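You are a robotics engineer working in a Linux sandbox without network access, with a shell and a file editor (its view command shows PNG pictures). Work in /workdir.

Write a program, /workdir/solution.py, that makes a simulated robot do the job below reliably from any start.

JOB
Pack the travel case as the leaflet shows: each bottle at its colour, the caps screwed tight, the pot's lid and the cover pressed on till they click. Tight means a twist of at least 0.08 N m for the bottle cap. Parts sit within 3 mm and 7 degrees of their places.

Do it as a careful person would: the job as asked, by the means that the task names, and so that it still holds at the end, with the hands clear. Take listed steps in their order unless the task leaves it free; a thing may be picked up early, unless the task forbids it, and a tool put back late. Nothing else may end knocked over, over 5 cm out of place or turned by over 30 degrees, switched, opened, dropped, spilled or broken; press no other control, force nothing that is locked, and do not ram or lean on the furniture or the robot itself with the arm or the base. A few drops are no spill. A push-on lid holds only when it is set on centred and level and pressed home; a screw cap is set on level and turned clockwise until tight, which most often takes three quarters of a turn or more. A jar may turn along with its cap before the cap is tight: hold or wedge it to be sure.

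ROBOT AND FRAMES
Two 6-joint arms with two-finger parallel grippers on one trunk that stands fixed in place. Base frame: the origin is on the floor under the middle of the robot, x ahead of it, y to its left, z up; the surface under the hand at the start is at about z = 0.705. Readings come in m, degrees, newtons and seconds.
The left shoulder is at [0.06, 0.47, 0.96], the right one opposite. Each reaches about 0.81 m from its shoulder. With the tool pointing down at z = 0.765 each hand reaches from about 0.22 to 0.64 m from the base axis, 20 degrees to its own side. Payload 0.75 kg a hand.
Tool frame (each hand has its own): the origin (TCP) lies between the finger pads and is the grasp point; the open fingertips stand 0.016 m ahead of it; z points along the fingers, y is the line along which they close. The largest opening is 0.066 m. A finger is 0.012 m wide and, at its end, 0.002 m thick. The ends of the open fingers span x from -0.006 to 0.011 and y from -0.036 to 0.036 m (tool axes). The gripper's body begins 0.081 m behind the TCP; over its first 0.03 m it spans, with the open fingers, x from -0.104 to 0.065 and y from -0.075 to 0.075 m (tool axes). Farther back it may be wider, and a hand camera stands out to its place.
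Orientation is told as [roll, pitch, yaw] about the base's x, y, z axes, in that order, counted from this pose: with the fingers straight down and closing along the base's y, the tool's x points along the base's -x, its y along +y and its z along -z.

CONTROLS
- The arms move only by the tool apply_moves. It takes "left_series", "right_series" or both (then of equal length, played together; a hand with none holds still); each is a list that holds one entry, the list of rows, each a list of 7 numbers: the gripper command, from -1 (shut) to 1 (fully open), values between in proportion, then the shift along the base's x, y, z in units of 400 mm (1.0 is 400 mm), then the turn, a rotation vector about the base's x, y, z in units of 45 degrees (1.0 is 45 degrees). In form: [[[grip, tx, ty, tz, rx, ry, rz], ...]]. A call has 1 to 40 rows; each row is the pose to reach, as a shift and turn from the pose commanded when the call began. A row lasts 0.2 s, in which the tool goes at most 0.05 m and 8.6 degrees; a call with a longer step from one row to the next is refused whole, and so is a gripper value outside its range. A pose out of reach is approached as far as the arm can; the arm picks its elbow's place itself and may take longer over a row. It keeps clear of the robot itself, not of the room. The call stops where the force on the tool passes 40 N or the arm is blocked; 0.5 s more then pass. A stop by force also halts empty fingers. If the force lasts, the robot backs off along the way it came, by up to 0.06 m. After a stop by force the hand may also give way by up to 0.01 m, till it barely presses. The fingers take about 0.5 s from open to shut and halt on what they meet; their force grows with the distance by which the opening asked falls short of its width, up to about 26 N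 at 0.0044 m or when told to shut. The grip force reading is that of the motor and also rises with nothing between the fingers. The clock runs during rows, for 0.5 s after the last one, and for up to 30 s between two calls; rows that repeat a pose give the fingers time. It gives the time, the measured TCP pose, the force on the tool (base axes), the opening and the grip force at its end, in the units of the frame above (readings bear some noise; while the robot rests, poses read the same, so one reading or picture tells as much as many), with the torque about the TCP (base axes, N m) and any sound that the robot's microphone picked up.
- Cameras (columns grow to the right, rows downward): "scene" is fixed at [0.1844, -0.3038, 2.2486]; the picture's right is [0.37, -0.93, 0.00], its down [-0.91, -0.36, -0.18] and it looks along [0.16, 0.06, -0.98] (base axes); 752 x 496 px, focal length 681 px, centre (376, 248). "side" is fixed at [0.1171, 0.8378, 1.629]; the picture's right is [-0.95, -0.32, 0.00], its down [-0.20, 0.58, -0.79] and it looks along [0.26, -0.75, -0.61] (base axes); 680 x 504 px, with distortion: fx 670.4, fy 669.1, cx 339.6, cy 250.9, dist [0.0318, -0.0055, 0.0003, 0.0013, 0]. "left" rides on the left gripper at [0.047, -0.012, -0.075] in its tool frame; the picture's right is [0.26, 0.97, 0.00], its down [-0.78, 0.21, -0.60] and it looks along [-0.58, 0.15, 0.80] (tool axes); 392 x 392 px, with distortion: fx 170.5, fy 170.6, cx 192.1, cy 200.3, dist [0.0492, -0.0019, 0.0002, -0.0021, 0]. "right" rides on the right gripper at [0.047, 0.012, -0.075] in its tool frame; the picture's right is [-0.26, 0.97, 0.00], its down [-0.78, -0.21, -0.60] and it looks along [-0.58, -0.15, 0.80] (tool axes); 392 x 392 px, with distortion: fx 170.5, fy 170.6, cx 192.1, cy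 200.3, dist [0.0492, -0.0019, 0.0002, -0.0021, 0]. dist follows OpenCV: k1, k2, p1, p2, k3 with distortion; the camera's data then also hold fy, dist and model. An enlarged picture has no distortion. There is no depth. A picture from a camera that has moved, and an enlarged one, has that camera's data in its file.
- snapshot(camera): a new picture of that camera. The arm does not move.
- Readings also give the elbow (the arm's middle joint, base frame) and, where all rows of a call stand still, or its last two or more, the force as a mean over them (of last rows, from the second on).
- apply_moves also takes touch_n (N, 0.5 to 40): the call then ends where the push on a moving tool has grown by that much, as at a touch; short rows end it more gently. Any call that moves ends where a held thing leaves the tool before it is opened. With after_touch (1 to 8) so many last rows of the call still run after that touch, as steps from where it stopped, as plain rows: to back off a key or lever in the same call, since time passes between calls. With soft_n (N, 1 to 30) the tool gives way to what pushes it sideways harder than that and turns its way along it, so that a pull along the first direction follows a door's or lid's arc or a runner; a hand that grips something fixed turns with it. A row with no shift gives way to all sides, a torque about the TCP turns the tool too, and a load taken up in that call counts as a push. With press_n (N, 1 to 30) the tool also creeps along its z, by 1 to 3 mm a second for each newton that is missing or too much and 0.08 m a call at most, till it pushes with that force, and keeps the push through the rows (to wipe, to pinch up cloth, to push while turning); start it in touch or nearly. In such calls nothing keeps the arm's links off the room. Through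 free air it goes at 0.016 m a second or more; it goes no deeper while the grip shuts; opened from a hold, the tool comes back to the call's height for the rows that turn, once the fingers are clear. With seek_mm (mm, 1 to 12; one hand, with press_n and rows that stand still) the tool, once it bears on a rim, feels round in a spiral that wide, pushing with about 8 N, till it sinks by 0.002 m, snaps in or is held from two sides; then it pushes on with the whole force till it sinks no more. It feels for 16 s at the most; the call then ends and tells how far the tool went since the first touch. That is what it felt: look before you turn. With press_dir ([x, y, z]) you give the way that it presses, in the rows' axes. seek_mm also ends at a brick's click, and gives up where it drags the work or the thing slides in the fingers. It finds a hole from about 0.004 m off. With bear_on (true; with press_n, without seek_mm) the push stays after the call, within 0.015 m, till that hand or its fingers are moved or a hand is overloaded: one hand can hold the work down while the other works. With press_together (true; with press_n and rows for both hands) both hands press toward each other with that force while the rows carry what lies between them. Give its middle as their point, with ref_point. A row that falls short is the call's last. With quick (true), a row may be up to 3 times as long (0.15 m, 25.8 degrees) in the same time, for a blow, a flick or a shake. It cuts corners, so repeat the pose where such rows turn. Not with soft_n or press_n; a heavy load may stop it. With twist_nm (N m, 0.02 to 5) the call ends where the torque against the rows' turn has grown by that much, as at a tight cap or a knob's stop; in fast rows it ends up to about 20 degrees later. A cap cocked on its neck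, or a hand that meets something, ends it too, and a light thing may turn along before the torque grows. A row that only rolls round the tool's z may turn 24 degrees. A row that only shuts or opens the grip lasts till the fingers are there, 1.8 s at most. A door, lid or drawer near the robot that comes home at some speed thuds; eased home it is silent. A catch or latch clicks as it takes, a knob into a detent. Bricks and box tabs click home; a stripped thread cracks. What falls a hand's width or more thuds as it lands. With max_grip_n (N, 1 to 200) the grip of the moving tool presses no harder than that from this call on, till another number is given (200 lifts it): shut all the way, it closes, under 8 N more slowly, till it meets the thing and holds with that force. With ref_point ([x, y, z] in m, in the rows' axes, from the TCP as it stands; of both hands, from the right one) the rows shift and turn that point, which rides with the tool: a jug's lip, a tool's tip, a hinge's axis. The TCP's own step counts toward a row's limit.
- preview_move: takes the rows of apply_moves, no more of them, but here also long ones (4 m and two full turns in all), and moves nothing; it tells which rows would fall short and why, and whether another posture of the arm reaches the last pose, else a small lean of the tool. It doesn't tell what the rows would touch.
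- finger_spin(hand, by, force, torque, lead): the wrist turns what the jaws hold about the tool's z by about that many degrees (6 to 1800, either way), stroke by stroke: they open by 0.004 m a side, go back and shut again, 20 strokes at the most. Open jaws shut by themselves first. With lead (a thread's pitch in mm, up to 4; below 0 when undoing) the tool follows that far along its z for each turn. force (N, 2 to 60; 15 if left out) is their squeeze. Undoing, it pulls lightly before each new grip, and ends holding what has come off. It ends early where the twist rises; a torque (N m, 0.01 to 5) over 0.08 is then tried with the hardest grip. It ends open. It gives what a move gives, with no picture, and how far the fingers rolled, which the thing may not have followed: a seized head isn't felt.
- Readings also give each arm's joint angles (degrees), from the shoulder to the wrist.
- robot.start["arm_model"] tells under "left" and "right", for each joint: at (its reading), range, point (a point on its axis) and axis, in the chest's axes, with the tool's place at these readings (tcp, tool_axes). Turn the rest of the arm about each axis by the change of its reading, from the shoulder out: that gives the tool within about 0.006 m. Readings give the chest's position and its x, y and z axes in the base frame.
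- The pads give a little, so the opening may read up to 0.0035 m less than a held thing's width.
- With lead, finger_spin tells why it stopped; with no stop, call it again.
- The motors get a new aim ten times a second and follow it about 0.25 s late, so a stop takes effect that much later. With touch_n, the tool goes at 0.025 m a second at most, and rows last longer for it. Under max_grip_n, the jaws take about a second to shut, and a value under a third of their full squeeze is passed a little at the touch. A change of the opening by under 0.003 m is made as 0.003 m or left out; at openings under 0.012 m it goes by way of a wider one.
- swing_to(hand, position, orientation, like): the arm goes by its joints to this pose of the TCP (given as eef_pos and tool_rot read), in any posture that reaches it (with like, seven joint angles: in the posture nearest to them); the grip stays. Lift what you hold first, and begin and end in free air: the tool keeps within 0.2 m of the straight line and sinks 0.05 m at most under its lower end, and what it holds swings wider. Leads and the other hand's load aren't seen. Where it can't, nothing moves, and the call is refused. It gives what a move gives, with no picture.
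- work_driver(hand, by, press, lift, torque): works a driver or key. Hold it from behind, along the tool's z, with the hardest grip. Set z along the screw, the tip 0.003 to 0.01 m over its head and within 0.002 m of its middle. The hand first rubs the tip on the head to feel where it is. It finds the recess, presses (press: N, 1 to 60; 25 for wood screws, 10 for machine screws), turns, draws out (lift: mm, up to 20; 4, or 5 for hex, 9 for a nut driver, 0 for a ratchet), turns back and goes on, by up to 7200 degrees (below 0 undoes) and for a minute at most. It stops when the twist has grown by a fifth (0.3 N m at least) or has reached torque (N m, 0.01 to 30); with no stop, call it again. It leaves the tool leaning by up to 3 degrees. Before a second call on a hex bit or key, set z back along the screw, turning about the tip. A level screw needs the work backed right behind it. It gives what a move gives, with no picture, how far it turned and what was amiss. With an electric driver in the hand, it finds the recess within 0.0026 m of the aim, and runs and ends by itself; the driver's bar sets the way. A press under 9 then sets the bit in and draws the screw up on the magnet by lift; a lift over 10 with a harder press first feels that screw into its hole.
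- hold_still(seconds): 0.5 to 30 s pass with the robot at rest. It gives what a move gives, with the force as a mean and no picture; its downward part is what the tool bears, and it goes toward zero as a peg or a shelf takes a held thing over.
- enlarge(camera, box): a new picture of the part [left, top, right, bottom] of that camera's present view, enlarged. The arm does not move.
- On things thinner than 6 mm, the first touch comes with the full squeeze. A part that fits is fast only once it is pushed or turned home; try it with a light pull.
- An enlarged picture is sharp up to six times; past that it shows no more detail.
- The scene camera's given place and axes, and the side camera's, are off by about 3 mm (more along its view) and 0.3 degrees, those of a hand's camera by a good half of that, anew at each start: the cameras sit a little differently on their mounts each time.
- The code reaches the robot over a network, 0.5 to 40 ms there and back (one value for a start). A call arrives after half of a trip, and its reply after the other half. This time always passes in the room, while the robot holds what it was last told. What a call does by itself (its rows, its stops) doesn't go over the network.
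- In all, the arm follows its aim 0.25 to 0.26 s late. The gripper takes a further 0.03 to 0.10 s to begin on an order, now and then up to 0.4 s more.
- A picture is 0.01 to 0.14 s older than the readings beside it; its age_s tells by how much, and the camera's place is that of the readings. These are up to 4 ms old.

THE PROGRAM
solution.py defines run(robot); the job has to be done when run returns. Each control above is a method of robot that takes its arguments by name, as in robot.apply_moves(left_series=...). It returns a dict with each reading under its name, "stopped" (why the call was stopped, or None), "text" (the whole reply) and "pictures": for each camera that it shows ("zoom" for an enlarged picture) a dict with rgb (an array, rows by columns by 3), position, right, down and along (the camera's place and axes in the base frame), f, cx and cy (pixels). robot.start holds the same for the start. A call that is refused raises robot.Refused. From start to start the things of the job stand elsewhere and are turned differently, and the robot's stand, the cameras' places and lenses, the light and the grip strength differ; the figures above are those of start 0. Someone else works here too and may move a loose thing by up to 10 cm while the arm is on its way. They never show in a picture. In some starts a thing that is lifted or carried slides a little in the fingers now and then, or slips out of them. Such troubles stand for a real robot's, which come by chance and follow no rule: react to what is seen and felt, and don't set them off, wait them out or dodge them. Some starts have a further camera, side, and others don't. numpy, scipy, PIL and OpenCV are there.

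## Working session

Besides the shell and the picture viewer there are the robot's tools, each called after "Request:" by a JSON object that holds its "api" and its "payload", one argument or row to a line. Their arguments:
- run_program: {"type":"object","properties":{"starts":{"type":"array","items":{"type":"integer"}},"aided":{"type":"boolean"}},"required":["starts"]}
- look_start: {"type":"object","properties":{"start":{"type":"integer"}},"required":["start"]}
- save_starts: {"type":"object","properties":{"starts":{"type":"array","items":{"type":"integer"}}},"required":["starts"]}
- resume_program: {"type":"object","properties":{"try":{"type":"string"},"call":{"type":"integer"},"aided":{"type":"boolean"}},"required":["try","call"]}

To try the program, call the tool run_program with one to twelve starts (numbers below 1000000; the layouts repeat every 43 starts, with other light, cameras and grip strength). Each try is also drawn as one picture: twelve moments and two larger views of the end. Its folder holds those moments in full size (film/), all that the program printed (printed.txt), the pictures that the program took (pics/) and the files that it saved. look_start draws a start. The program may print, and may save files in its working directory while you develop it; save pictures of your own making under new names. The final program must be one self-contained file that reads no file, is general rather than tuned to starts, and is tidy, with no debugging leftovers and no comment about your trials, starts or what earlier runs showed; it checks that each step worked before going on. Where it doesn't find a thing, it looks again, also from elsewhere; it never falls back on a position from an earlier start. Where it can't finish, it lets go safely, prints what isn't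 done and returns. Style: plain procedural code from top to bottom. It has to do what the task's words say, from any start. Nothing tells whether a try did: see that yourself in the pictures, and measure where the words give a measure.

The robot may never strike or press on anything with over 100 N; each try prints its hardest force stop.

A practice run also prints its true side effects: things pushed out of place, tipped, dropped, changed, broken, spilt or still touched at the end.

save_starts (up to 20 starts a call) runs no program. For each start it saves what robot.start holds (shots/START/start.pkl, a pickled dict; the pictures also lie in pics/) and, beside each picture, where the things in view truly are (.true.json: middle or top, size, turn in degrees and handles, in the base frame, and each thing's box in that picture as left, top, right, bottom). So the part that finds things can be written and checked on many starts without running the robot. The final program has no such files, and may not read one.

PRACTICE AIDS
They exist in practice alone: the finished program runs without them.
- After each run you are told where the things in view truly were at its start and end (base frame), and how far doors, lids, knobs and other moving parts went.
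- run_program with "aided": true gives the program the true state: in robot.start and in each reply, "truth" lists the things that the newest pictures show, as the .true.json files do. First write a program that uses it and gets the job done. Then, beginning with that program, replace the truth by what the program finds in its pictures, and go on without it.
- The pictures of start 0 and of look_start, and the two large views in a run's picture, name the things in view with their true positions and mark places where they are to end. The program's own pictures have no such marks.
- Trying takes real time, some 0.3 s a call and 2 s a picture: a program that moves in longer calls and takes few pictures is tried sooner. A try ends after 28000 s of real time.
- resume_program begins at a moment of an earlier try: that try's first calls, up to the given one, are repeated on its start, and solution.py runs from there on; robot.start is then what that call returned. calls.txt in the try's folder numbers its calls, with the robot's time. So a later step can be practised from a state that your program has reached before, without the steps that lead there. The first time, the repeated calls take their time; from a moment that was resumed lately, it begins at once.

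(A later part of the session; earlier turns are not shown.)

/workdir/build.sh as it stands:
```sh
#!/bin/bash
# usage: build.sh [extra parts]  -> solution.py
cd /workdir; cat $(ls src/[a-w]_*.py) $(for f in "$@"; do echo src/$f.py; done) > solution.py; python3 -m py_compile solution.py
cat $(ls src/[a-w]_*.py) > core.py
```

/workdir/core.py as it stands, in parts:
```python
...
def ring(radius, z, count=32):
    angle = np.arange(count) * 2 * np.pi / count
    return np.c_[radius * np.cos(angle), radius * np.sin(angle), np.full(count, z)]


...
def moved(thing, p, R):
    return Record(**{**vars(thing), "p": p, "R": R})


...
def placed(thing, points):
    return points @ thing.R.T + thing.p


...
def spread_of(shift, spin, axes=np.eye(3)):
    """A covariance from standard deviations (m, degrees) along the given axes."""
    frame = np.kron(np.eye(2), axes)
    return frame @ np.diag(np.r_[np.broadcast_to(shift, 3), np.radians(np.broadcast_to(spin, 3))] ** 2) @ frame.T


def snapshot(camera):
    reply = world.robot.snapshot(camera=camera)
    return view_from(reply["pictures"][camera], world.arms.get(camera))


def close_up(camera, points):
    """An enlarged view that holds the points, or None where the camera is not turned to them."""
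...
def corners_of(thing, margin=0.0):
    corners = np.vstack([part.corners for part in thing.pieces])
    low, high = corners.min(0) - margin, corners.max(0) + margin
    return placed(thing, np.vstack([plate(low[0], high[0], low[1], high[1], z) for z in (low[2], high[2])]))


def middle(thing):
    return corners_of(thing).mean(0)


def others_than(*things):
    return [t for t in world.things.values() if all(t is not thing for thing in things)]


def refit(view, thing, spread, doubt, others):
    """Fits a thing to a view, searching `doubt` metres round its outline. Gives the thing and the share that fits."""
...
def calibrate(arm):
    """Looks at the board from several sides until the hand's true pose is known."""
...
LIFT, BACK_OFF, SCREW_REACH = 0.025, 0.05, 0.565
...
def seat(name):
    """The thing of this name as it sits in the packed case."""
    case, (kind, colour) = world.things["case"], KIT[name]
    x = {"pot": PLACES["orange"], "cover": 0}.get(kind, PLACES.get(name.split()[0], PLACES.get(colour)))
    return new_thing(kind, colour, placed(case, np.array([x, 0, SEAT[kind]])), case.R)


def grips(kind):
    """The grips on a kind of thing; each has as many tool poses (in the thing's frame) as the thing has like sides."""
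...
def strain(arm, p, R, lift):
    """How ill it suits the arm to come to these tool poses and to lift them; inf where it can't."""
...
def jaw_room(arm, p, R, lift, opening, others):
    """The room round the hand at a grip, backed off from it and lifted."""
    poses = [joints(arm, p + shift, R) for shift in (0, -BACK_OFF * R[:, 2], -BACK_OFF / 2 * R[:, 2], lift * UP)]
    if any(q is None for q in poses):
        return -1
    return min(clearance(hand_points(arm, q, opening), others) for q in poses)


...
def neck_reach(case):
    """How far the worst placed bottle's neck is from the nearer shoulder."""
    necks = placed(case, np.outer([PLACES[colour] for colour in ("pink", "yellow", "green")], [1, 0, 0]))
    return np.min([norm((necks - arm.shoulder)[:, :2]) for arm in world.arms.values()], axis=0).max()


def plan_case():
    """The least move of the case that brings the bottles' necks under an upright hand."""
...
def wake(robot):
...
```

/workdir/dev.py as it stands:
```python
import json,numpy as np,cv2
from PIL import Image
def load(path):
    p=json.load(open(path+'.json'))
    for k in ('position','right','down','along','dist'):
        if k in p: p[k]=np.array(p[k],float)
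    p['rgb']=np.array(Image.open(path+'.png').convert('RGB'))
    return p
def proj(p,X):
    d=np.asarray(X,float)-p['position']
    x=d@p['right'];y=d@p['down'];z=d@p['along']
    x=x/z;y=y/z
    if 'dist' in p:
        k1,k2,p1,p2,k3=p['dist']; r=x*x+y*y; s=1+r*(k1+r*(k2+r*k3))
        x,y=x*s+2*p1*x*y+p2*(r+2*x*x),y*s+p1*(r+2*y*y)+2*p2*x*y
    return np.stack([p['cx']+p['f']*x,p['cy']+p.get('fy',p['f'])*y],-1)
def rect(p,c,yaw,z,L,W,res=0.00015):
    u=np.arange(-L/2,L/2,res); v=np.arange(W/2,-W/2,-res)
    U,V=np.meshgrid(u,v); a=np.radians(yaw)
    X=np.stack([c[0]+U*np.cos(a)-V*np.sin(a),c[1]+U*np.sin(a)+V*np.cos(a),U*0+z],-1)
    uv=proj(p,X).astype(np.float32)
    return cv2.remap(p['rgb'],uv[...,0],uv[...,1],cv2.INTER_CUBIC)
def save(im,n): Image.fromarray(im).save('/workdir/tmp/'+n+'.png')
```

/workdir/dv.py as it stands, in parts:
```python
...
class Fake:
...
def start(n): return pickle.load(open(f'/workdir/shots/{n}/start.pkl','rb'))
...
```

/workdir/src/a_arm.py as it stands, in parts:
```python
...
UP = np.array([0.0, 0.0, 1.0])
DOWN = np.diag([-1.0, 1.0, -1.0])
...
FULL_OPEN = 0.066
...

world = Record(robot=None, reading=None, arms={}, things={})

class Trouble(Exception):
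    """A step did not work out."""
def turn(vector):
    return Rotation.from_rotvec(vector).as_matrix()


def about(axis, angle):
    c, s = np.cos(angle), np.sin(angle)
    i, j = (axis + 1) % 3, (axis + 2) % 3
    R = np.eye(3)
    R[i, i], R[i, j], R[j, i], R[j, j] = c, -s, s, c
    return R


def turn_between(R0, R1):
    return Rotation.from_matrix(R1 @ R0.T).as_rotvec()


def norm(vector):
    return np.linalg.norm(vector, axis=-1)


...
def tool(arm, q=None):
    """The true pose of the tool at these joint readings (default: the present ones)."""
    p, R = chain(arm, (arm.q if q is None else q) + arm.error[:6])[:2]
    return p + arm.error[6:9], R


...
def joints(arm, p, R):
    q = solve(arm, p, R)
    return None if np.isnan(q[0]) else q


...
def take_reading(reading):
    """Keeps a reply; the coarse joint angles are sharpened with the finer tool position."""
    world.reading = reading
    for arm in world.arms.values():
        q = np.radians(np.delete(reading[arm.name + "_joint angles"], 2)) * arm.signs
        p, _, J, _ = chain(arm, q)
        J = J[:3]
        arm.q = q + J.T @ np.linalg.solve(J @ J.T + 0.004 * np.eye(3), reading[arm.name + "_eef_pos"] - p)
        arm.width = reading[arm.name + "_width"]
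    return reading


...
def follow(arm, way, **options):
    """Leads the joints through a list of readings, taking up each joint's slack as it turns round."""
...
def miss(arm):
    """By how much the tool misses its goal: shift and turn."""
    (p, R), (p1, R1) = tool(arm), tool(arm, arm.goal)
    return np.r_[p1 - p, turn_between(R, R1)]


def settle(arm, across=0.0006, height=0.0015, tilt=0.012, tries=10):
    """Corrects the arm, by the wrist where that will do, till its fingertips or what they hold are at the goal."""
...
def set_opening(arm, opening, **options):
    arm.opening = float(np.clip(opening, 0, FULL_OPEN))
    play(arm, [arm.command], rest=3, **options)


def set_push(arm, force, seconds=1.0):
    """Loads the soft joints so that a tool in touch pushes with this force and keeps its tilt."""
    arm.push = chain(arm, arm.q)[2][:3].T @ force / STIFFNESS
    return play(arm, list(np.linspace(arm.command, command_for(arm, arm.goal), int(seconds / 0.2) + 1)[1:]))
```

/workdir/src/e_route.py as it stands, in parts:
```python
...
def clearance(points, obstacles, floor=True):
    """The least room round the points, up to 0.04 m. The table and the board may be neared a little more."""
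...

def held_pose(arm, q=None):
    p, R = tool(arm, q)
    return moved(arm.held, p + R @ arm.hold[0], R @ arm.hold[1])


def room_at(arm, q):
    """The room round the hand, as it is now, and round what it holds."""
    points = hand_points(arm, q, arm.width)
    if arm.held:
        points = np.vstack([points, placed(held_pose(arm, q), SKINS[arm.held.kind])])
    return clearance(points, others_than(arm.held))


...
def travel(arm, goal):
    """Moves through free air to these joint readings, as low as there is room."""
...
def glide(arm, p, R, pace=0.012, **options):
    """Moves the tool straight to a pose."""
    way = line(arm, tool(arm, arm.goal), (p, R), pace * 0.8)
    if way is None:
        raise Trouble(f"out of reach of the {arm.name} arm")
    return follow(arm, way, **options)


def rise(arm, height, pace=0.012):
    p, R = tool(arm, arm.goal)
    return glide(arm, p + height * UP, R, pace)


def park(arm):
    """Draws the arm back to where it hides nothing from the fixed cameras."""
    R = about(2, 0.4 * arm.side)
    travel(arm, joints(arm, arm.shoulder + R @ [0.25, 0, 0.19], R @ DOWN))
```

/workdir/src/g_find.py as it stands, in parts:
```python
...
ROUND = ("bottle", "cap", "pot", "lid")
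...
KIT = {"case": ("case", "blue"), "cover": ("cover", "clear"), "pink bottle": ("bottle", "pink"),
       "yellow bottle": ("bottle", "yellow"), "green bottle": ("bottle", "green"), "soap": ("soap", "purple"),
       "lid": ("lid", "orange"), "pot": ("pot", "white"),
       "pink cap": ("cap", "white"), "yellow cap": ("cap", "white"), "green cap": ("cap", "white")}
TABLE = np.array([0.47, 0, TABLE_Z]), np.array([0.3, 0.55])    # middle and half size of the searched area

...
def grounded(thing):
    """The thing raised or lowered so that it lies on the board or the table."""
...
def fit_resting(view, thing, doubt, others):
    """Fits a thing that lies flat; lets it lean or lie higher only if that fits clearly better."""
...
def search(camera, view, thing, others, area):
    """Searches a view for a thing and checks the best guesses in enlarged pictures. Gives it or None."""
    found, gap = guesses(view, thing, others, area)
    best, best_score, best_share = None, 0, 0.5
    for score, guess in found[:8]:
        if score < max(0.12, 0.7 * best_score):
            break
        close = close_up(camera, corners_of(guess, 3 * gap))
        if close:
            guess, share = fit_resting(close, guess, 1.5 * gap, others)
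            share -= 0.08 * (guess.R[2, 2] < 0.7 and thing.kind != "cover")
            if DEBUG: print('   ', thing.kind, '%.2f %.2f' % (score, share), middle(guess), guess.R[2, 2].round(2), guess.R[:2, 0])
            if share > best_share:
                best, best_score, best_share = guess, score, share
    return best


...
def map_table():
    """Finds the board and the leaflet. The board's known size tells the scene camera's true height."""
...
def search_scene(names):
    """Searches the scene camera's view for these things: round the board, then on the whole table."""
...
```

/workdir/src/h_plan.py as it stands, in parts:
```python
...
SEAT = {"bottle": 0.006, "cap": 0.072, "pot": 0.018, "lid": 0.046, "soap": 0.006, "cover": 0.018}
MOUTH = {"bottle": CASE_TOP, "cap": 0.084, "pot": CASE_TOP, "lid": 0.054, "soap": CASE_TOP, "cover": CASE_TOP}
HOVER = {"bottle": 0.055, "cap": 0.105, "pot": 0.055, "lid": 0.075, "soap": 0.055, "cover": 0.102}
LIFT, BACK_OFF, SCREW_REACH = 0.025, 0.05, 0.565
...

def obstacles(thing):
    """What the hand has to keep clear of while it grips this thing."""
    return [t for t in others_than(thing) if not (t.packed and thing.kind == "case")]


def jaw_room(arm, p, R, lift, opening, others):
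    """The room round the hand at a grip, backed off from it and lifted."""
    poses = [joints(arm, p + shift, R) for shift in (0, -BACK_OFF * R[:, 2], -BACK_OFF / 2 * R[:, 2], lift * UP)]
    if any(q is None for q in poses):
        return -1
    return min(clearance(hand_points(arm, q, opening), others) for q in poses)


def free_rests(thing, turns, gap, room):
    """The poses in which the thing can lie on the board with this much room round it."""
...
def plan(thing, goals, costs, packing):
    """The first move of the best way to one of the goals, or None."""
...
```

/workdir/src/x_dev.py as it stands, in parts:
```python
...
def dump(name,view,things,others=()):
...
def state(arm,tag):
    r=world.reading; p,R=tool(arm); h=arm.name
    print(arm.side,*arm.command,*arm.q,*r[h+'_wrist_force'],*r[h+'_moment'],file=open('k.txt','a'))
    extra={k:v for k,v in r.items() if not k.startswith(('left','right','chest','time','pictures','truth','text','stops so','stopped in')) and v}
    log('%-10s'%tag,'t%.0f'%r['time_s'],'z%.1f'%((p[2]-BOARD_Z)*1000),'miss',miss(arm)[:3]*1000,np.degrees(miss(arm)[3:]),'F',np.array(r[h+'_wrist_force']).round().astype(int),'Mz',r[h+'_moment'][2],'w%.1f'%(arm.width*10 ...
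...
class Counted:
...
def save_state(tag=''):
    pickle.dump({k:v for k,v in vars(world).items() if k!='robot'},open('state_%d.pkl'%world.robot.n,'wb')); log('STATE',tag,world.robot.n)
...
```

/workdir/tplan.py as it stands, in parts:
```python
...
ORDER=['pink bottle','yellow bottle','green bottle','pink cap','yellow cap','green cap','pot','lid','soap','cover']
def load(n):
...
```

```bash
cd /workdir && export OMP_NUM_THREADS=1; python3 - <<'E'
from dv import *
wake(Fake(start(0))); a=world.arms['left']; a.error[:9]=np.random.randn(9)*.01
for q in np.radians([[10,20,60,30,50,-100],[-50,-10,100,-60,80,120]]): print(np.degrees(joints(a,*tool(a,q))))
E
(timeout 550 python3 tplan.py $(seq 0 14) > tmp/o1 2>&1 & timeout 550 python3 tplan.py $(seq 15 29) > tmp/o2 2>&1; wait); cat tmp/o1 tmp/o2
```

```text
[  10.   20.   60.   30.   50. -100.]
[-50. -10. 100. -60.  80. 120.]
0 5s case 604->562 d17 a24 l l r r r lr r r r NONE
1 7s case 579->565 d15 a0 l l l l lr lr r r r r50r14
2 4s lr r l r r lr r r r r14
3 6s case 620->539 d75 a45 l l l r lr lr r r r NONE
4 6s case 599->537 d13 a45 l l r r r lr r r r r50r14
5 2s l l l l l l l r r r14
6 17s l r r r lr r r r r NONE
7 7s case 602->563 d54 a24 ll l l l lr lr r r lr r50r14
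8 2s l r r r r r r r r NONE
9 4s lr r l r r lr r r r NONE
10 16s case 606->546 d61 a45 ll l lr l lrr rr r r r NONE
11 4s l l l l l lr r r lr NONE
12 6s case 580->547 d9 a24 l l l r lr lr r r r NONE
13 6s case 635->538 d90 a24 l lr lr lr lr lr r r r r50r14
14 6s case 579->565 d15 a0 l l l l r lr r r r r2r50r14
15 5s case 615->557 d112 a0 l l l l l l r r r r2r50r14
16 5s case 577->563 d15 a0 l l l l l l r r r r2r50r14
17 19s case 579->561 d45 a12 l l l l l lrr r r r r50r14
18 6s case 579->565 d15 a0 l l l l r lr r r r r50r14
19 8s case 618->562 d50 a12 l l l lr lr lr r r r r2l50r14
20 5s lr l l r lr lr r r r NONE
21 6s case 585->545 d61 a12 l l l r lr lr r r rr r14
22 4s case 600->562 d37 a0 l l l l l l r r l NONE
23 9s case 602->565 d44 a0 l l l lr lr lr r r l r14
24 7s case 579->561 d9 a12 l l l l lr lr r r r r50r14
25 4s case 682->558 d75 a45 ll l l l l l r r rl r14
26 3s lr r r r r r r r r r50r14
27 6s case 579->560 d15 a12 l l l l l lr r r r r50r14
28 16s l l l l l NONE r r r NONE
29 6s case 591->542 d38 a12 l r l r r lr r r r r2l50r14
```

```bash
cd /workdir && export OMP_NUM_THREADS=1; cat > tcov.py <<'E'
from tplan import *
for n in map(int,sys.argv[1:]):
    T=load(n)
    if neck_reach(T['case'])>SCREW_REACH+.008: T['case']=plan_case().goal
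    for name in ORDER[:-1]: T[name]=seat(name)
    t=T['cover']; out=[]
    for arm in world.arms.values():
        for k,g in enumerate(grips('cover')):
            for c in range(2):
                p,R=placed(t,g.p[c]),t.R@g.R[c]; s=strain(arm,p[None],R[None],LIFT)[0]
                if np.isfinite(s):
                    rooms={nm:jaw_room(arm,p,R,LIFT,g.width+.008,[o]) for nm,o in T.items() if o is not t}; w=min(rooms,key=rooms.get)
                    out.append('%s%d/w%.0f s%.1f %s%.0f'%(arm.name[0],k,g.width*1e3,s,w[:5],rooms[w]*1e3))
    print(n,'case',T['case'].p[:2],T['case'].R[:2,0],'cov',middle(t)[:2],t.R[:2,2],out)
E
python3 tcov.py 0 3 6 8 9 10 11 12 20 22 28
```

```text
0 case [ 0.47 -0.13] [ 0.42 -0.91] cov [ 0.61 -0.14] [0.97 0.22] ['r16/w2 s3.8 soap-6', 'r17/w2 s1.0 green-10', 'r19/w2 s1.0 pink -13', 'r20/w2 s1.4 green-14']
3 case [ 0.45 -0.11] [ 0.71 -0.71] cov [ 0.59 -0.1 ] [-0.95 -0.31] ['r7/w50 s0.6 soap-2', 'r8/w50 s1.7 soap-11', 'r10/w50 s2.7 green-13', 'r11/w50 s1.6 green-11', 'r12/w50 s0.6 green-5']
6 case [ 0.36 -0.19] [ 0. -1.] cov [ 0.49 -0.23] [ 1.   -0.09] ['r13/w2 s1.2 soap-2', 'r15/w2 s3.1 soap-2', 'r17/w2 s0.7 green-9', 'r19/w2 s0.7 pink -12', 'r20/w2 s1.1 green-12']
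8 case [ 0.46 -0.14] [ 1.   -0.03] cov [ 0.61 -0.3 ] [1.   0.09] ['r17/w2 s1.5 green-7', 'r19/w2 s1.5 green-4', 'r20/w2 s2.1 green-6']
9 case [ 0.42 -0.12] [-0.97  0.22] cov [ 0.59 -0.22] [1.   0.09] ['r13/w2 s2.0 leafl9', 'r15/w2 s3.4 leafl8', 'r17/w2 s1.1 pink -15', 'r19/w2 s1.1 pink -16', 'r20/w2 s1.3 pink -14']
10 case [ 0.42 -0.07] [ 0.69 -0.72] cov [ 0.57 -0.07] [0.97 0.22] ['l19/w2 s0.7 yello-9', 'r13/w2 s1.8 soap-0', 'r15/w2 s1.8 soap1', 'r16/w2 s2.8 soap-1', 'r17/w2 s0.6 pink -10', 'r19/w2 s0.6 yello-9', 'r20/w2 s1.0 pink -12']
11 case [ 0.41 -0.04] [ 0.95 -0.33] cov [ 0.62 -0.15] [0.99 0.14] ['r13/w2 s2.0 leafl-21', 'r15/w2 s2.0 leafl-21', 'r16/w2 s3.3 leafl-25', 'r17/w2 s0.8 soap-8', 'r19/w2 s0.8 pot-9', 'r20/w2 s1.2 pot-11']
12 case [ 0.4  -0.09] [ 0.41 -0.91] cov [ 0.55 -0.1 ] [0.81 0.59] ['r16/w2 s3.8 board14', 'r17/w2 s2.1 green-14', 'r20/w2 s3.5 green-14']
20 case [ 0.4  -0.12] [-0.95  0.33] cov [ 0.55 -0.26] [0.19 0.98] ['r13/w2 s0.6 leafl-25', 'r15/w2 s0.6 leafl-25', 'r17/w2 s0.8 leafl-33', 'r19/w2 s1.1 leafl-32', 'r20/w2 s2.2 leafl-47']
22 case [0.44 0.05] [ 1.   -0.02] cov [ 0.61 -0.17] [-0.39 -0.92] ['r7/w50 s0.3 leafl-50', 'r8/w50 s0.7 leafl-70', 'r10/w50 s1.3 leafl-55', 'r11/w50 s0.7 leafl-38', 'r12/w50 s0.3 leafl-16']
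28 case [0.41 0.03] [ 0. -1.] cov [ 0.58 -0.09] [ 0.44 -0.9 ] ['l13/w2 s1.5 yello-14', 'l15/w2 s1.3 pot-9']
```

```bash
cd /workdir && grep -h -E "^(lid|over|z[0-9]|push|foot|eased|open|held|look)" runs/018_start5/log.txt | cut -c1-170 | head -50; grep -h -E "^(over|z-?[0-9]|foot|held|look)" runs/019_start5/log.txt | cut -c1-150 | head -20; sed -n 1,12p runs/018_start5/calls.txt | cut -c1-200
```

```text
eased      t272 z91.1 miss [-2.9  3.3 -0.6] [0.7 1.  0.2] F [1 0 0] Mz 0.0 w23.9 g32  
open       t274 z91.8 miss [-1.8  2.2 -1.3] [0.3 0.6 0.2] F [-2  1 -4] Mz 0.03 w32.8 g0  
look pot [-1.4 -0.6  0.1] -0.0 0.38
held pot_shut was [-7.3  0.  24.9] now [-7.5  0.3 24.9] axis [19.6 -0.2] 0.52
held pot_up was [-7.5  0.3 24.9] now [-8.1  1.1 24.9] axis [21.3 -0.4] 0.52
held pot_over was [-8.1  1.1 24.9] now [-5.5  1.9 24.5] axis [16.7 -1.1] 0.67
look case [ 2.7 -3.6 -0.4] -0.9 0.85
over       t316 z60.8 miss [-0.5 -0.  -0. ] [-0.1  0.2 -0.2] F [ 7  8 -4] Mz 0.1 w36.4 g33  
z30        t317 z58.1 miss [-0.3 -1.1 -2.3] [-0.3  0.2 -0.2] F [ 0 -1  3] Mz 0.11 w36.4 g33  
z26        t318 z53.0 miss [ 0.4 -0.6 -1.2] [-0.1  0.1 -0.3] F [-6 -6  3] Mz 0.1 w36.4 g33  
z22        t319 z51.8 miss [-0. -1. -4.] [-0.2  0.3 -0.3] F [ -7 -10   6] Mz 0.07 w36.4 g33  
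z18        t320 z51.6 miss [-0.3 -1.2 -7.8] [-0.4  0.3 -0.4] F [ -7 -10  11] Mz 0.14 w36.4 g33  
foot [ 0.4  1.4 25.8]
eased      t321 z51.8 miss [-0.3 -0.8 -0.2] [-0.1  0.3 -0. ] F [ 2  3 -5] Mz -0.07 w36.4 g33  
open       t322 z52.3 miss [-0.2 -1.1 -0.7] [-0.1  0.3 -0. ] F [ 6  6 -4] Mz 0.03 w50.2 g0  
look pot_in [-0.5 -0.2 -0.5] -0.0 0.37
look lid [-1.2  0.5  0.1] -0.0 0.91
held lid_shut was [-3.7 -0.  16.9] now [-3.5  1.  15.6] axis [15.2  0.9] 0.77
held lid_up was [-3.5  1.  15.6] now [-3.3  0.4 16. ] axis [15.3  1.2] 0.85
held lid_over was [-3.3  0.4 16. ] now [-3.7  0.7 15.7] axis [15.6  1. ] 0.89
look pot [0. 0. 0.] 0.0 0.0
over       t344 z82.4 miss [0.1 0.2 1. ] [0.3 0.1 0. ] F [-5 -5  3] Mz 0.04 w36.4 g33  
z36        t345 z77.1 miss [0.2 0.1 1.3] [ 0.3  0.  -0. ] F [-1  0  2] Mz 0.06 w36.4 g33  
z32        t346 z73.6 miss [0.4 0.3 0.8] [0.3 0.  0. ] F [2 3 4] Mz 0.08 w36.4 g33  
z28        t347 z68.0 miss [1.  1.2 2.4] [ 0.5 -0.1 -0.1] F [-5 -6  3] Mz 0.06 w36.4 g33  
z24        t348 z64.7 miss [1.2 0.4 1.6] [ 0.3 -0.1 -0.2] F [-2 -3  3] Mz 0.02 w36.4 g34  
foot [-1.2 -0.5 22.4]
push4      t349 z62.3 miss [0.5 1.1 4. ] [ 0.2 -0.2 -0.2] F [-7 -9 10] Mz -0.01 w36.4 g33  
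push8      t350 z62.0 miss [0.7 0.9 4.3] [ 0.2 -0.4 -0.1] F [ 3  2 18] Mz 0.15 w36.4 g33 {'heard': 'snap'} ['heard: snap']
push12     t351 z61.6 miss [0.8 0.8 4.7] [ 0.1 -0.4 -0.1] F [-5 -6 27] Mz -0.01 w36.4 g33  
push16     t352 z61.5 miss [0.9 0.8 4.8] [ 0.2 -0.4 -0.1] F [-6 -8 35] Mz -0.02 w36.4 g33  
push20     t353 z62.0 miss [0. 0. 0.] [0. 0. 0.] F [1 2 5] Mz 0.03 w36.4 g33 {'stopped': 'stopped in row 2 (right hand): the force on the tool passed its limit at 41 N (t
push25     t355 z61.9 miss [0. 0. 0.] [0. 0. 0.] F [2 2 4] Mz 0.07 w36.4 g33 {'stopped': 'stopped in row 4 (right hand): the force on the tool passed its limit at 42 N (t
held lid_pressed was [-3.7  0.7 15.7] now [-3.7  0.9 16. ] axis [15.8 -0.1] 0.73
foot [-0.5 -0.4 19.3]
eased      t356 z62.0 miss [ 0.  -0.1 -0.1] [-0.  0. -0.] F [2 2 4] Mz 0.05 w36.4 g33 {'stops so far': '2, the hardest at 42 N'} 
open       t358 z61.9 miss [ 0.2 -0.5 -0. ] [-0.2 -0.1  0. ] F [3 4 0] Mz 0.07 w50.4 g0 {'stops so far': '2, the hardest at 42 N'} 
look lid_on [ 0.6 -0.1  0.5] 0.0 0.99
look soap [-0.5  0.2 -1.5] -0.2 0.68
held soap_shut was [-15.8  -0.   52.6] now [-16.2  -0.1  57. ] axis [13.6 -0.6] 0.96
held soap_up was [-16.2  -0.1  57. ] now [-15.7   0.6  56.2] axis [14.  -0.6] 0.97
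held soap_over was [-15.7   0.6  56.2] now [-16.2  -0.1  57.5] axis [13.5 -0.8] 0.93
look case [ 0.4  0.  -0. ] -0.1 0.71
over       t386 z95.8 miss [-0.7  0.1 -0.4] [ 0.1 -0.3 -0.1] F [-5 -4  1] Mz 0.04 w34.8 g33 
z30        t388 z92.6 miss [-1.6 -0.3 -2.2] [-0.1 -0.2  0.3] F [2 2 3] Mz 0.03 w34.8 g34 
z26        t388 z87.5 miss [-0.7  0.7 -1.1] [ 0.  -0.3  0.3] F [-2 -2  2] Mz 0.03 w34.8 g33 
z22        t389 z84.4 miss [-1.4  0.3 -2.1] [-0.1 -0.1  0.4] F [3 1 3] Mz 0.08 w34.8 g33 
z16        t390 z83.2 miss [-2.3 -0.7 -6.8] [-0.4  0.2  0.2] F [1 0 8] Mz 0.04 w34.8 g33 
foot [ 2.5  1.1 22.8]
look soap_in [ 0.5 -2.9  0. ] 1.8 0.29
look cover [-0.5 -2.3 -0.7] 0.5 0.62
held cover_shut was [-33.9   0.   94.9] now [-28.   -0.   99.2] axis [16.9  0.4] 0.74
held cover_up was [-28.   -0.   99.2] now [-23.6  -0.5 103. ] axis [14.1  1. ] 0.8
1 0.8 s swing_to
2 4.3 s apply_moves
3 5.0 s swing_to
4 10.6 s apply_moves
5 10.6 s snapshot
6 10.7 s enlarge
7 10.7 s enlarge
8 10.8 s enlarge
9 10.8 s enlarge
10 10.8 s enlarge
11 10.9 s enlarge
12 10.9 s enlarge
```

```bash
cd /workdir && cat > src/i_handle.py <<'E'


# ---------------------------------------------------------------- handling

# Sideways offsets, in m, at which a thing is offered to its place in turn.
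OFFERS = [np.zeros(3)] * 2 + [*ring(0.0012, 0, 4), *ring(0.0022, 0, 8)[1::2], *ring(0.0025, 0, 4), *ring(0.0036, 0, 8)]


def enter(name, thing):
    """Puts a thing on the map; what is packed goes along with the case."""
    world.things[name] = thing
    for other, content in list(world.things.items()) if name == "case" else ():
        if content.packed:
            world.things[other] = packed(other)


def packed(name):
    return Record(**{**vars(seat(name)), "packed": True})


def blockers(arm, thing):
    return others_than(thing, arm.held) + ([held_pose(arm)] if arm.held else [])


def look_at(arm, name, doubt):
    """Fits a mapped thing to what the hand's camera shows. Gives it and the share of its outline that fits."""
    thing = world.things[name]
    view = close_up(arm.name, corners_of(thing, 0.006 + 1.5 * doubt))
    if view is None:
        return thing, 0
    found, share = fit_resting(view, thing, doubt, blockers(arm, thing))
    log('look', name, (middle(found) - middle(thing)) * 1e3, np.degrees(turn_between(thing.R, found.R)), '%.2f' % share); dump(name, view, [found], blockers(arm, thing))  #D
    return found, share


def confirm(arm, name):
    """Makes sure with the hand's camera that a thing lies as it is mapped, and refines that."""
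    mapped = world.things[name]
    found, share = look_at(arm, name, 0.005)
    if share < 0.65 and not mapped.packed:
        other = search(arm.name, snapshot(arm.name), mapped, blockers(arm, mapped), (middle(mapped), 0.035))
        if other and other.share > share + 0.05:
            found, share = other, other.share
        log('searched', name, other and (other.share, (middle(other) - middle(mapped)) * 1e3))  #D
    if share < 0.45:
        del world.things[name]
        raise Trouble(f"the {name} is not where it was")
    enter(name, found)
    turned = norm(found.R[:, 2] - mapped.R[:, 2] if found.kind in ROUND else turn_between(mapped.R, found.R))
    if norm(middle(found) - middle(mapped)) > 0.012 or turned > 0.25:
        raise Trouble(f"the {name} lies otherwise than planned")


def see_hold(arm):
    """The held thing as the hand's camera shows it, in the tool's frame, or None."""
    thing, (p, R) = held_pose(arm), tool(arm)
    view = close_up(arm.name, corners_of(thing, 0.01))
    seen, share = refit(view, thing, spread_of([0.004, 0.001, 0.004], [1, 6, 1], R), 0.004, [])
    log('held', thing.kind, (seen.p - thing.p) @ R * 1e3, np.degrees(turn_between(thing.R, seen.R) @ R), '%.2f' % share); dump('held', view, [seen])  #D
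    return ((seen.p - p) @ R, R.T @ seen.R) if share > 0.45 else None


def check_grip(arm):
    if arm.width < arm.gripped - 0.003 or arm.width > arm.gripped + 0.003:
        raise Trouble(f"the {arm.held.kind} is not in the fingers as it should be")


def check_hold(arm):
    """Follows a thing that has slid in the fingers since they shut."""
    check_grip(arm)
    now = see_hold(arm)
    if now and arm.hold_seen:
        spin = about(1, turn_between(arm.hold_seen[1], now[1])[1])
        slide = (now[0] - arm.hold_seen[0]) * [1, 0, 1]
        if norm(slide * [1, 0, 0.5]) > 0.001 or abs(spin[0, 2]) > 0.03:
            arm.hold, arm.hold_seen = (arm.hold[0] + slide, spin @ arm.hold[1]), now
            log('SLID', slide * 1e3, np.degrees(spin[0, 2]))  #D


def take(name, move):
    """Grips a thing as planned and lifts it."""
    arm = move.arm

    def grip_pose():
        return placed(world.things[name], move.take[0]), world.things[name].R @ move.take[1]

    p, R = grip_pose()
    openings = [min(move.width + extra, FULL_OPEN) for extra in (0.018, 0.013, 0.008)]
    others = obstacles(world.things[name])
    set_opening(arm, next((w for w in openings if jaw_room(arm, p, R, LIFT, w, others) > 0.003), openings[-1]))
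    travel(arm, joints(arm, p - BACK_OFF * R[:, 2], R))
    confirm(arm, name)
    p, R = grip_pose()
    glide(arm, p - 0.022 * R[:, 2], R)
    settle(arm, 0.001, 0.002, tries=3)
    glide(arm, p, R, 0.008)
    if norm(miss(arm)[:3]) > 0.007:
        raise Trouble(f"the fingers met something on their way to the {name}")
    settle(arm, tries=6)
    state(arm, 'at')  #D
    thing, (p, R) = world.things[name], tool(arm)
    R_planned = move.take[1].T
    arm.hold = ((thing.p - p) @ R * [1, 0, 1] - R_planned @ move.take[0] * [0, 1, 0],
                about(1, turn_between(R_planned, R.T @ thing.R)[1]) @ R_planned)
    set_opening(arm, 0)
    state(arm, 'shut')  #D
    arm.held, arm.gripped = thing, move.width - 0.0015
    check_grip(arm)
    arm.hold_seen = see_hold(arm)
    rise(arm, LIFT)
    state(arm, 'lifted')  #D
    check_hold(arm)


def aim(arm, goal, R, height=0.0):
    """The tool pose, turned about as R, that holds the thing at this height over its goal."""
    axes = R @ arm.hold[1]
    if goal.kind in ROUND:
        R = turn(np.cross(axes[:, 2], goal.R[:, 2])) @ R
    else:
        side = np.sign(axes[:, 0] @ goal.R[:, 0])
        R = goal.R * [side, side, 1] @ arm.hold[1].T
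    return goal.p + height * UP - R @ arm.hold[0], R


def carry(arm, p, R):
    q = joints(arm, p, R)
    if q is None:
        raise Trouble(f"out of reach of the {arm.name} arm")
    travel(arm, q)
    check_hold(arm)


def lower(arm, p, R, step, tries=2):
    """Lowers the tool to a pose in steps, keeping it in line, till it bears on something. Gives the height left."""
    height = tool(arm, arm.goal)[0][2] - p[2]
    for height in np.linspace(height, 0, int(height / step) + 2)[1:]:
        glide(arm, p + height * UP, R, 0.004)
        state(arm, 'low%.0f' % (height * 1e3))  #D
        if miss(arm)[2] < -0.0045:
            break
        settle(arm, height=0.01, tries=tries)
    check_grip(arm)
    return tool(arm)[0][2] - p[2]


def ease(arm):
    """Takes the load off a tool that bears on something."""
    p, R = tool(arm, arm.goal)
    arm.push = np.zeros(6)
    glide(arm, np.r_[p[:2], tool(arm)[0][2]], R, 0.004)


def let_go(arm):
    ease(arm)
    arm.held = None
    set_opening(arm, arm.width + 0.009)
    state(arm, 'open')  #D
    back_off(arm)


def back_off(arm):
    p, R = tool(arm, arm.goal)
    glide(arm, p - BACK_OFF * R[:, 2], R)


def set_down(name, move):
    """Sets the held thing down on the board."""
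    arm = move.arm
    carry(arm, *aim(arm, move.goal, move.put, LIFT))
    glide(arm, *aim(arm, move.goal, move.put, 0.01))
    settle(arm, 0.002, 0.002, tries=3)
    left = lower(arm, *aim(arm, move.goal, move.put, -0.007), 0.005, 0)
    if left > 0.014:
        raise Trouble(f"something is under the {name}")
    enter(name, grounded(moved(move.goal, held_pose(arm).p, move.goal.R)))
    let_go(arm)


def host_of(name):
    """The thing that takes this one."""
    return name.replace("cap", "bottle") if KIT[name][0] == "cap" else "pot" if name == "lid" else "case"


def sight_seat(arm, name):
    """Where the held thing is to go, as the hand's camera shows it."""
    case, share = look_at(arm, "case", 0.005)
    if share < 0.4:
        raise Trouble("the case is not where it was")
    enter("case", case)
    goal, host = seat(name), host_of(name)
    if host != "case":
        found, share = look_at(arm, host, 0.0015)
        if share > 0.5:
            goal.p[:2] = found.p[:2]
    return goal


def insert(name, move):
    """Lowers the held thing into its place, offering it anew a little aside as long as it bears on the rim."""
    arm, kind = move.arm, KIT[name][0]
    mouth, hover = MOUTH[kind] - SEAT[kind], HOVER[kind] - SEAT[kind]
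    landing = {"cap": 0.006}.get(kind, 0)
    carry(arm, *aim(arm, move.goal, move.put, hover))
    goal = sight_seat(arm, name)
    for count, offset in enumerate(OFFERS):
        offer = moved(goal, goal.p + goal.R @ offset, goal.R)
        glide(arm, *aim(arm, offer, move.put, mouth + 0.005))
        if count % 4 == 1:
            check_hold(arm)
            goal = sight_seat(arm, name)
            offer = moved(goal, goal.p + goal.R @ offset, goal.R)
            glide(arm, *aim(arm, offer, move.put, mouth + 0.005))
        settle(arm, 0.0005, tilt=0.006 if kind == "cover" else 0.012)
        state(arm, 'offer%d' % count)  #D
        lower(arm, *aim(arm, offer, move.put, max(mouth - 0.008, landing)), 0.003)
        if miss(arm)[2] > -0.0045:
            lower(arm, *aim(arm, offer, move.put, landing - 0.006), 0.006, 1)
        height = held_pose(arm).p[2] - goal.p[2]
        log('HEIGHT', name, count, '%.1f' % (height * 1e3), (held_pose(arm).p - goal.p)[:2] @ goal.R[:2, :2] * 1e3)  #D
        if height < (mouth + landing) / 2:
            return
    raise Trouble(f"the {name} does not go into its place")


def press_home(arm):
    """Presses the held lid or cover harder and harder till it clicks."""
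    for force in range(4, 33, 4):
        if "snap" not in world.heard:
            set_push(arm, -force * UP, 0.4)
            state(arm, 'push%d' % force)  #D
    if "snap" not in world.heard:
        raise Trouble(f"the {arm.held.kind} did not click")


def roll_to(arm, angle):
    follow(arm, [np.r_[arm.goal[:5], angle]])


def twist(arm):
    return world.reading[arm.name + "_moment"][2]


def screw(arm):
    """Turns the held cap clockwise under a push that wedges the bottle, till it takes a firm twist."""
    for stroke in range(5):
        ease(arm)
        rise(arm, -0.002, 0.004)
        set_push(arm, -14 * UP, 0.6)
        firm = 0
        while arm.goal[5] < np.radians(140):
            roll_to(arm, arm.goal[5] + np.radians(20))
            state(arm, 't%d/%.2f' % (np.degrees(arm.q[5]), np.degrees(arm.goal[5] - arm.q[5])))  #D
            firm = firm + 1 if abs(twist(arm)) > 0.1 else 0
            if firm == 3:
                return
        ease(arm)
        set_opening(arm, 0.031)
        roll_to(arm, np.radians(-160))
        settle(arm, tries=4)
        state(arm, 'back')  #D
        set_opening(arm, 0)
        check_grip(arm)
    raise Trouble("the cap does not get tight")


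def pack(name, move):
    arm, kind = move.arm, KIT[name][0]
    world.heard = ""
    insert(name, move)
    save_state('inserted ' + name)  #D
    if kind == "cap":
        screw(arm)
    elif kind in ("lid", "cover"):
        press_home(arm)
    let_go(arm)
    enter(name, packed(name))
    look_at(arm, name, 0.002)
E
python3 - <<'E'
s=open('src/a_arm.py').read()
s=s.replace('''    world.reading = reading
''','''    world.reading = reading
    world.heard += str(reading.get("heard") or "")
''').replace("reading=None, arms={}","reading=None, heard=\"\", arms={}")
open('src/a_arm.py','w').write(s)
s=open('src/g_find.py').read()
s=s.replace('''                best, best_score, best_share = guess, score, share
''','''                best, best_score, best_share = guess, score, share
                best.share = share
''')
open('src/g_find.py','w').write(s)
s=open('src/e_route.py').read()
s=s.replace('''    return clearance(points, others_than(arm.held))''','''    return clearance(points, obstacles(arm.held))''')
s=s.replace('''def held_pose(''','''def obstacles(held):
    """What a hand that grips this thing has to keep clear of."""
    return [t for t in others_than(held) if not (t.packed and held and held.kind == "case")]


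def held_pose(''')
s=s.replace('''    travel(arm, joints(arm, arm.shoulder + R @ [0.25, 0, 0.19], R @ DOWN))''','''    goal = joints(arm, arm.shoulder + R @ [0.25, 0, 0.19], R @ DOWN)
    if abs(goal - arm.goal).max() > 0.1:
        travel(arm, goal)''')
open('src/e_route.py','w').write(s)
s=open('src/h_plan.py').read()
i=s.index('def obstacles('); j=s.index('def jaw_room')
s=s[:i]+s[j:]
open('src/h_plan.py','w').write(s)
E
cat > src/x_exp9.py <<'E'
def run(robot):
    wake(Counted(robot)); T=world.things
    for a in world.arms.values(): park(a)
    map_table(); search_scene(list(KIT)); log({k:(middle(t)*1e3).round() for k,t in T.items()})
    for a in world.arms.values():
        calibrate(a); log(a.name,np.degrees(a.error[:6]),a.error[6:]*1000,world.reading['time_s']); park(a)
    save_state('calibrated')
    c=T['case']; goals=free_rests(c,[about(2,y)@c.R for y in (-.7,.7,0)],0.01,0.016); goals=[g for g in goals if neck_reach(g)<SCREW_REACH]
    m=plan(c,goals,[-20*norm(g.p-c.p)-2*norm(turn_between(c.R,g.R))+9 for g in goals],False)
    take('case',m); set_down('case',m); park(m.arm); save_state('case moved')
    for name in ['pink bottle','yellow bottle','green bottle','pink cap','yellow cap','green cap','pot','lid','soap','cover']:
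        while not T[name].packed:
            m=plan(T[name],[seat(name)],[0],True); log('MOVE',name,m and (m.arm.name,m.last,m.width))
            if m is None: break
            take(name,m); (pack if m.last else set_down)(name,m); park(m.arm); save_state(name)
E
./build.sh x_dev x_exp9 && echo built
```

```text
built
```

Request:
{"api": "run_program", "payload": {
  "starts": [5,1,14,18],
  "aided": true
}}

```text
start 5: the program crashed; ended at 108 s after 83 calls; force stops 0; side effects: none; picture: runs/022_start5/film.png
truly, at the start (base frame, m): travel case middle [0.409, 0.054, 0.726], turned -92.0 degrees; pink travel bottle middle [0.472, 0.282, 0.75], turned -65.0 degrees; yellow travel bottle middle [0.509, 0.203, 0.75], turned 26.0 degrees; green travel bottle middle [0.364, 0.224, 0.75], turned 73.0 degrees; travel cream pot middle [0.268, 0.024, 0.729], turned -130.0 degrees; guest soap middle [0.346, -0.175, 0.739], turned -120.0 degrees; bottle cap middle [0.273, 0.078, 0.72], turned 1.0 degrees; bottle cap middle [0.298, 0.202, 0.72], turned 61.0 degrees; bottle cap middle [0.273, 0.26, 0.72], turned 27.0 degrees; pot lid middle [0.267, -0.145, 0.717], turned 42.0 degrees; clear case cover middle [0.517, -0.085, 0.759], turned -92.0 degrees; travel kit board middle [0.404, 0.055, 0.708], turned -92.0 degrees; travel case leaflet middle [0.392, -0.458, 0.838], turned -110.0 degrees
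truly, at the end (base frame, m): travel case middle [0.409, 0.054, 0.726], turned -92.0 degrees; pink travel bottle middle [0.472, 0.282, 0.75], turned -65.0 degrees; yellow travel bottle middle [0.509, 0.203, 0.75], turned 26.0 degrees; green travel bottle middle [0.364, 0.224, 0.75], turned 73.0 degrees; travel cream pot middle [0.268, 0.024, 0.729], turned -130.0 degrees; guest soap middle [0.346, -0.175, 0.739], turned -120.0 degrees; bottle cap middle [0.273, 0.078, 0.72], turned 1.0 degrees; bottle cap middle [0.298, 0.202, 0.72], turned 61.0 degrees; bottle cap middle [0.273, 0.26, 0.72], turned 27.0 degrees; pot lid middle [0.267, -0.145, 0.717], turned 42.0 degrees; clear case cover middle [0.517, -0.085, 0.759], turned -92.0 degrees; travel kit board middle [0.404, 0.055, 0.708], turned -92.0 degrees; travel case leaflet middle [0.392, -0.458, 0.838], turned -110.0 degrees; cotton wipe middle [0.69, -0.183, 0.707], its own corners [[0.649, -0.233, 0.706], [0.714, -0.24, 0.708], [0.73, -0.133, 0.706], [0.665, -0.126, 0.707]], 100% lying open
Traceback (most recent call last):
  File "solution.py", line 1484, in run
    take('case',m); set_down('case',m); park(m.arm); save_state('case moved')
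    ~~~~^^^^^^^^^^
  File "solution.py", line 1199, in take
    confirm(arm, name)
    ~~~~~~~^^^^^^^^^^^
  File "solution.py", line 1146, in confirm
    found, share = look_at(arm, name, 0.005)
                   ~~~~~~~^^^^^^^^^^^^^^^^^^
  File "solution.py", line 1451, in look_at
    v=close_up(arm.name,corners_of(t,margin)); oth=others_than(t,arm.held)+([held_pose(arm)] if arm.held else [])
                        ~~~~~~~~~~^^^^^^^^^^
  File "solution.py", line 532, in corners_of
    corners = np.vstack([part.corners for part in thing.pieces])
                                                  ^^^^^^^^^^^^
AttributeError: 'str' object has no attribute 'pieces'

start 1: the program crashed; ended at 108 s after 83 calls; force stops 0; side effects: none; picture: runs/022_start1/film.png
truly, at the start (base frame, m): travel case middle [0.41, -0.07, 0.726], turned -90.0 degrees; pink travel bottle middle [0.518, 0.254, 0.721], turned 178.0 degrees; yellow travel bottle middle [0.495, 0.059, 0.75], turned -124.0 degrees; green travel bottle middle [0.443, 0.249, 0.721], turned -3.0 degrees; travel cream pot middle [0.275, -0.132, 0.729], turned -117.0 degrees; guest soap middle [0.479, -0.108, 0.739], turned -98.0 degrees; bottle cap middle [0.305, -0.038, 0.72], turned 26.0 degrees; bottle cap middle [0.246, 0.117, 0.72], turned 136.0 degrees; bottle cap middle [0.363, 0.133, 0.72], turned 82.0 degrees; pot lid middle [0.296, -0.319, 0.717], turned -138.0 degrees; clear case cover middle [0.508, -0.245, 0.739], turned -98.0 degrees; travel kit board middle [0.405, -0.07, 0.708], turned -90.0 degrees
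truly, at the end (base frame, m): travel case middle [0.41, -0.07, 0.726], turned -90.0 degrees; pink travel bottle middle [0.518, 0.254, 0.721], turned 178.0 degrees; yellow travel bottle middle [0.495, 0.059, 0.75], turned -124.0 degrees; green travel bottle middle [0.443, 0.249, 0.721], turned -3.0 degrees; travel cream pot middle [0.275, -0.132, 0.729], turned -117.0 degrees; guest soap middle [0.479, -0.108, 0.739], turned -98.0 degrees; bottle cap middle [0.305, -0.038, 0.72], turned 26.0 degrees; bottle cap middle [0.246, 0.117, 0.72], turned 136.0 degrees; bottle cap middle [0.363, 0.133, 0.72], turned 82.0 degrees; pot lid middle [0.296, -0.319, 0.717], turned -138.0 degrees; clear case cover middle [0.508, -0.245, 0.739], turned -98.0 degrees; travel kit board middle [0.405, -0.07, 0.708], turned -90.0 degrees; cotton wipe middle [0.69, -0.283, 0.707], its own corners [[0.649, -0.333, 0.706], [0.714, -0.34, 0.708], [0.73, -0.233, 0.706], [0.665, -0.226, 0.707]], 100% lying open
Traceback (most recent call last):
  File "solution.py", line 1484, in run
    take('case',m); set_down('case',m); park(m.arm); save_state('case moved')
    ~~~~^^^^^^^^^^
  File "solution.py", line 1199, in take
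    confirm(arm, name)
    ~~~~~~~^^^^^^^^^^^
  File "solution.py", line 1146, in confirm
    found, share = look_at(arm, name, 0.005)
                   ~~~~~~~^^^^^^^^^^^^^^^^^^
  File "solution.py", line 1451, in look_at
    v=close_up(arm.name,corners_of(t,margin)); oth=others_than(t,arm.held)+([held_pose(arm)] if arm.held else [])
                        ~~~~~~~~~~^^^^^^^^^^
  File "solution.py", line 532, in corners_of
    corners = np.vstack([part.corners for part in thing.pieces])
                                                  ^^^^^^^^^^^^
AttributeError: 'str' object has no attribute 'pieces'

start 14: the program crashed; ended at 107 s after 88 calls; force stops 0; side effects: none; picture: runs/022_start14/film.png
truly, at the start (base frame, m): travel case middle [0.41, -0.07, 0.726], turned -90.0 degrees; pink travel bottle middle [0.46, 0.179, 0.75], turned 115.0 degrees; yellow travel bottle middle [0.505, 0.038, 0.75], turned -78.0 degrees; green travel bottle middle [0.41, 0.15, 0.75], turned -90.0 degrees; travel cream pot middle [0.263, -0.125, 0.729], turned 27.0 degrees; guest soap middle [0.372, -0.271, 0.739], turned -24.0 degrees; bottle cap middle [0.306, -0.015, 0.72], turned 167.0 degrees; bottle cap middle [0.313, 0.053, 0.72], turned 160.0 degrees; bottle cap middle [0.349, 0.18, 0.72], turned -111.0 degrees; pot lid middle [0.253, -0.294, 0.717], turned 11.0 degrees; clear case cover middle [0.56, -0.218, 0.739], turned 132.0 degrees; travel kit board middle [0.405, -0.07, 0.708], turned -90.0 degrees; cotton wipe middle [0.69, -0.283, 0.707], its own corners [[0.649, -0.333, 0.706], [0.714, -0.34, 0.708], [0.73, -0.233, 0.706], [0.665, -0.226, 0.707]], 100% lying open; travel case leaflet middle [0.424, -0.591, 0.838], turned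 -110.0 degrees
truly, at the end (base frame, m): travel case middle [0.41, -0.07, 0.726], turned -90.0 degrees; pink travel bottle middle [0.46, 0.179, 0.75], turned 115.0 degrees; yellow travel bottle middle [0.505, 0.038, 0.75], turned -78.0 degrees; green travel bottle middle [0.41, 0.15, 0.75], turned -90.0 degrees; travel cream pot middle [0.263, -0.125, 0.729], turned 27.0 degrees; guest soap middle [0.372, -0.271, 0.739], turned -24.0 degrees; bottle cap middle [0.306, -0.015, 0.72], turned 167.0 degrees; bottle cap middle [0.313, 0.053, 0.72], turned 160.0 degrees; bottle cap middle [0.349, 0.18, 0.72], turned -111.0 degrees; pot lid middle [0.253, -0.294, 0.717], turned 11.0 degrees; clear case cover middle [0.56, -0.218, 0.739], turned 132.0 degrees; travel kit board middle [0.405, -0.07, 0.708], turned -90.0 degrees; cotton wipe middle [0.69, -0.283, 0.707], its own corners [[0.649, -0.333, 0.706], [0.714, -0.34, 0.708], [0.73, -0.233, 0.706], [0.665, -0.226, 0.707]], 100% lying open
Traceback (most recent call last):
  File "solution.py", line 1484, in run
    take('case',m); set_down('case',m); park(m.arm); save_state('case moved')
    ~~~~^^^^^^^^^^
  File "solution.py", line 1199, in take
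    confirm(arm, name)
    ~~~~~~~^^^^^^^^^^^
  File "solution.py", line 1146, in confirm
    found, share = look_at(arm, name, 0.005)
                   ~~~~~~~^^^^^^^^^^^^^^^^^^
  File "solution.py", line 1451, in look_at
    v=close_up(arm.name,corners_of(t,margin)); oth=others_than(t,arm.held)+([held_pose(arm)] if arm.held else [])
                        ~~~~~~~~~~^^^^^^^^^^
  File "solution.py", line 532, in corners_of
    corners = np.vstack([part.corners for part in thing.pieces])
                                                  ^^^^^^^^^^^^
AttributeError: 'str' object has no attribute 'pieces'

start 18: the program crashed; ended at 105 s after 84 calls; force stops 0; side effects: none; picture: runs/022_start18/film.png
truly, at the start (base frame, m): travel case middle [0.41, -0.07, 0.726], turned -90.0 degrees; pink travel bottle middle [0.541, 0.109, 0.75], turned 11.0 degrees; yellow travel bottle middle [0.475, 0.053, 0.75], turned -113.0 degrees; green travel bottle middle [0.41, 0.15, 0.75], turned -90.0 degrees; travel cream pot middle [0.322, -0.221, 0.729], turned 40.0 degrees; guest soap middle [0.251, -0.308, 0.739], turned -103.0 degrees; bottle cap middle [0.314, -0.013, 0.72], turned 132.0 degrees; bottle cap middle [0.299, 0.066, 0.72], turned 83.0 degrees; bottle cap middle [0.349, 0.16, 0.72], turned 20.0 degrees; pot lid middle [0.315, -0.309, 0.717], turned -17.0 degrees; clear case cover middle [0.536, -0.18, 0.739], turned -54.0 degrees; travel kit board middle [0.405, -0.07, 0.708], turned -90.0 degrees; travel case leaflet middle [0.424, -0.587, 0.838], turned -112.0 degrees
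truly, at the end (base frame, m): travel case middle [0.41, -0.07, 0.726], turned -90.0 degrees; pink travel bottle middle [0.541, 0.109, 0.75], turned 11.0 degrees; yellow travel bottle middle [0.475, 0.053, 0.75], turned -113.0 degrees; green travel bottle middle [0.41, 0.15, 0.75], turned -90.0 degrees; travel cream pot middle [0.322, -0.221, 0.729], turned 40.0 degrees; guest soap middle [0.251, -0.308, 0.739], turned -103.0 degrees; bottle cap middle [0.314, -0.013, 0.72], turned 132.0 degrees; bottle cap middle [0.299, 0.066, 0.72], turned 83.0 degrees; bottle cap middle [0.349, 0.16, 0.72], turned 20.0 degrees; pot lid middle [0.315, -0.309, 0.717], turned -17.0 degrees; clear case cover middle [0.536, -0.18, 0.739], turned -54.0 degrees; travel kit board middle [0.405, -0.07, 0.708], turned -90.0 degrees; cotton wipe middle [0.69, -0.283, 0.707], its own corners [[0.649, -0.333, 0.706], [0.714, -0.34, 0.708], [0.73, -0.233, 0.706], [0.665, -0.226, 0.707]], 100% lying open
Traceback (most recent call last):
  File "solution.py", line 1484, in run
    take('case',m); set_down('case',m); park(m.arm); save_state('case moved')
    ~~~~^^^^^^^^^^
  File "solution.py", line 1199, in take
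    confirm(arm, name)
    ~~~~~~~^^^^^^^^^^^
  File "solution.py", line 1146, in confirm
    found, share = look_at(arm, name, 0.005)
                   ~~~~~~~^^^^^^^^^^^^^^^^^^
  File "solution.py", line 1451, in look_at
    v=close_up(arm.name,corners_of(t,margin)); oth=others_than(t,arm.held)+([held_pose(arm)] if arm.held else [])
                        ~~~~~~~~~~^^^^^^^^^^
  File "solution.py", line 532, in corners_of
    corners = np.vstack([part.corners for part in thing.pieces])
                                                  ^^^^^^^^^^^^
AttributeError: 'str' object has no attribute 'pieces'
```

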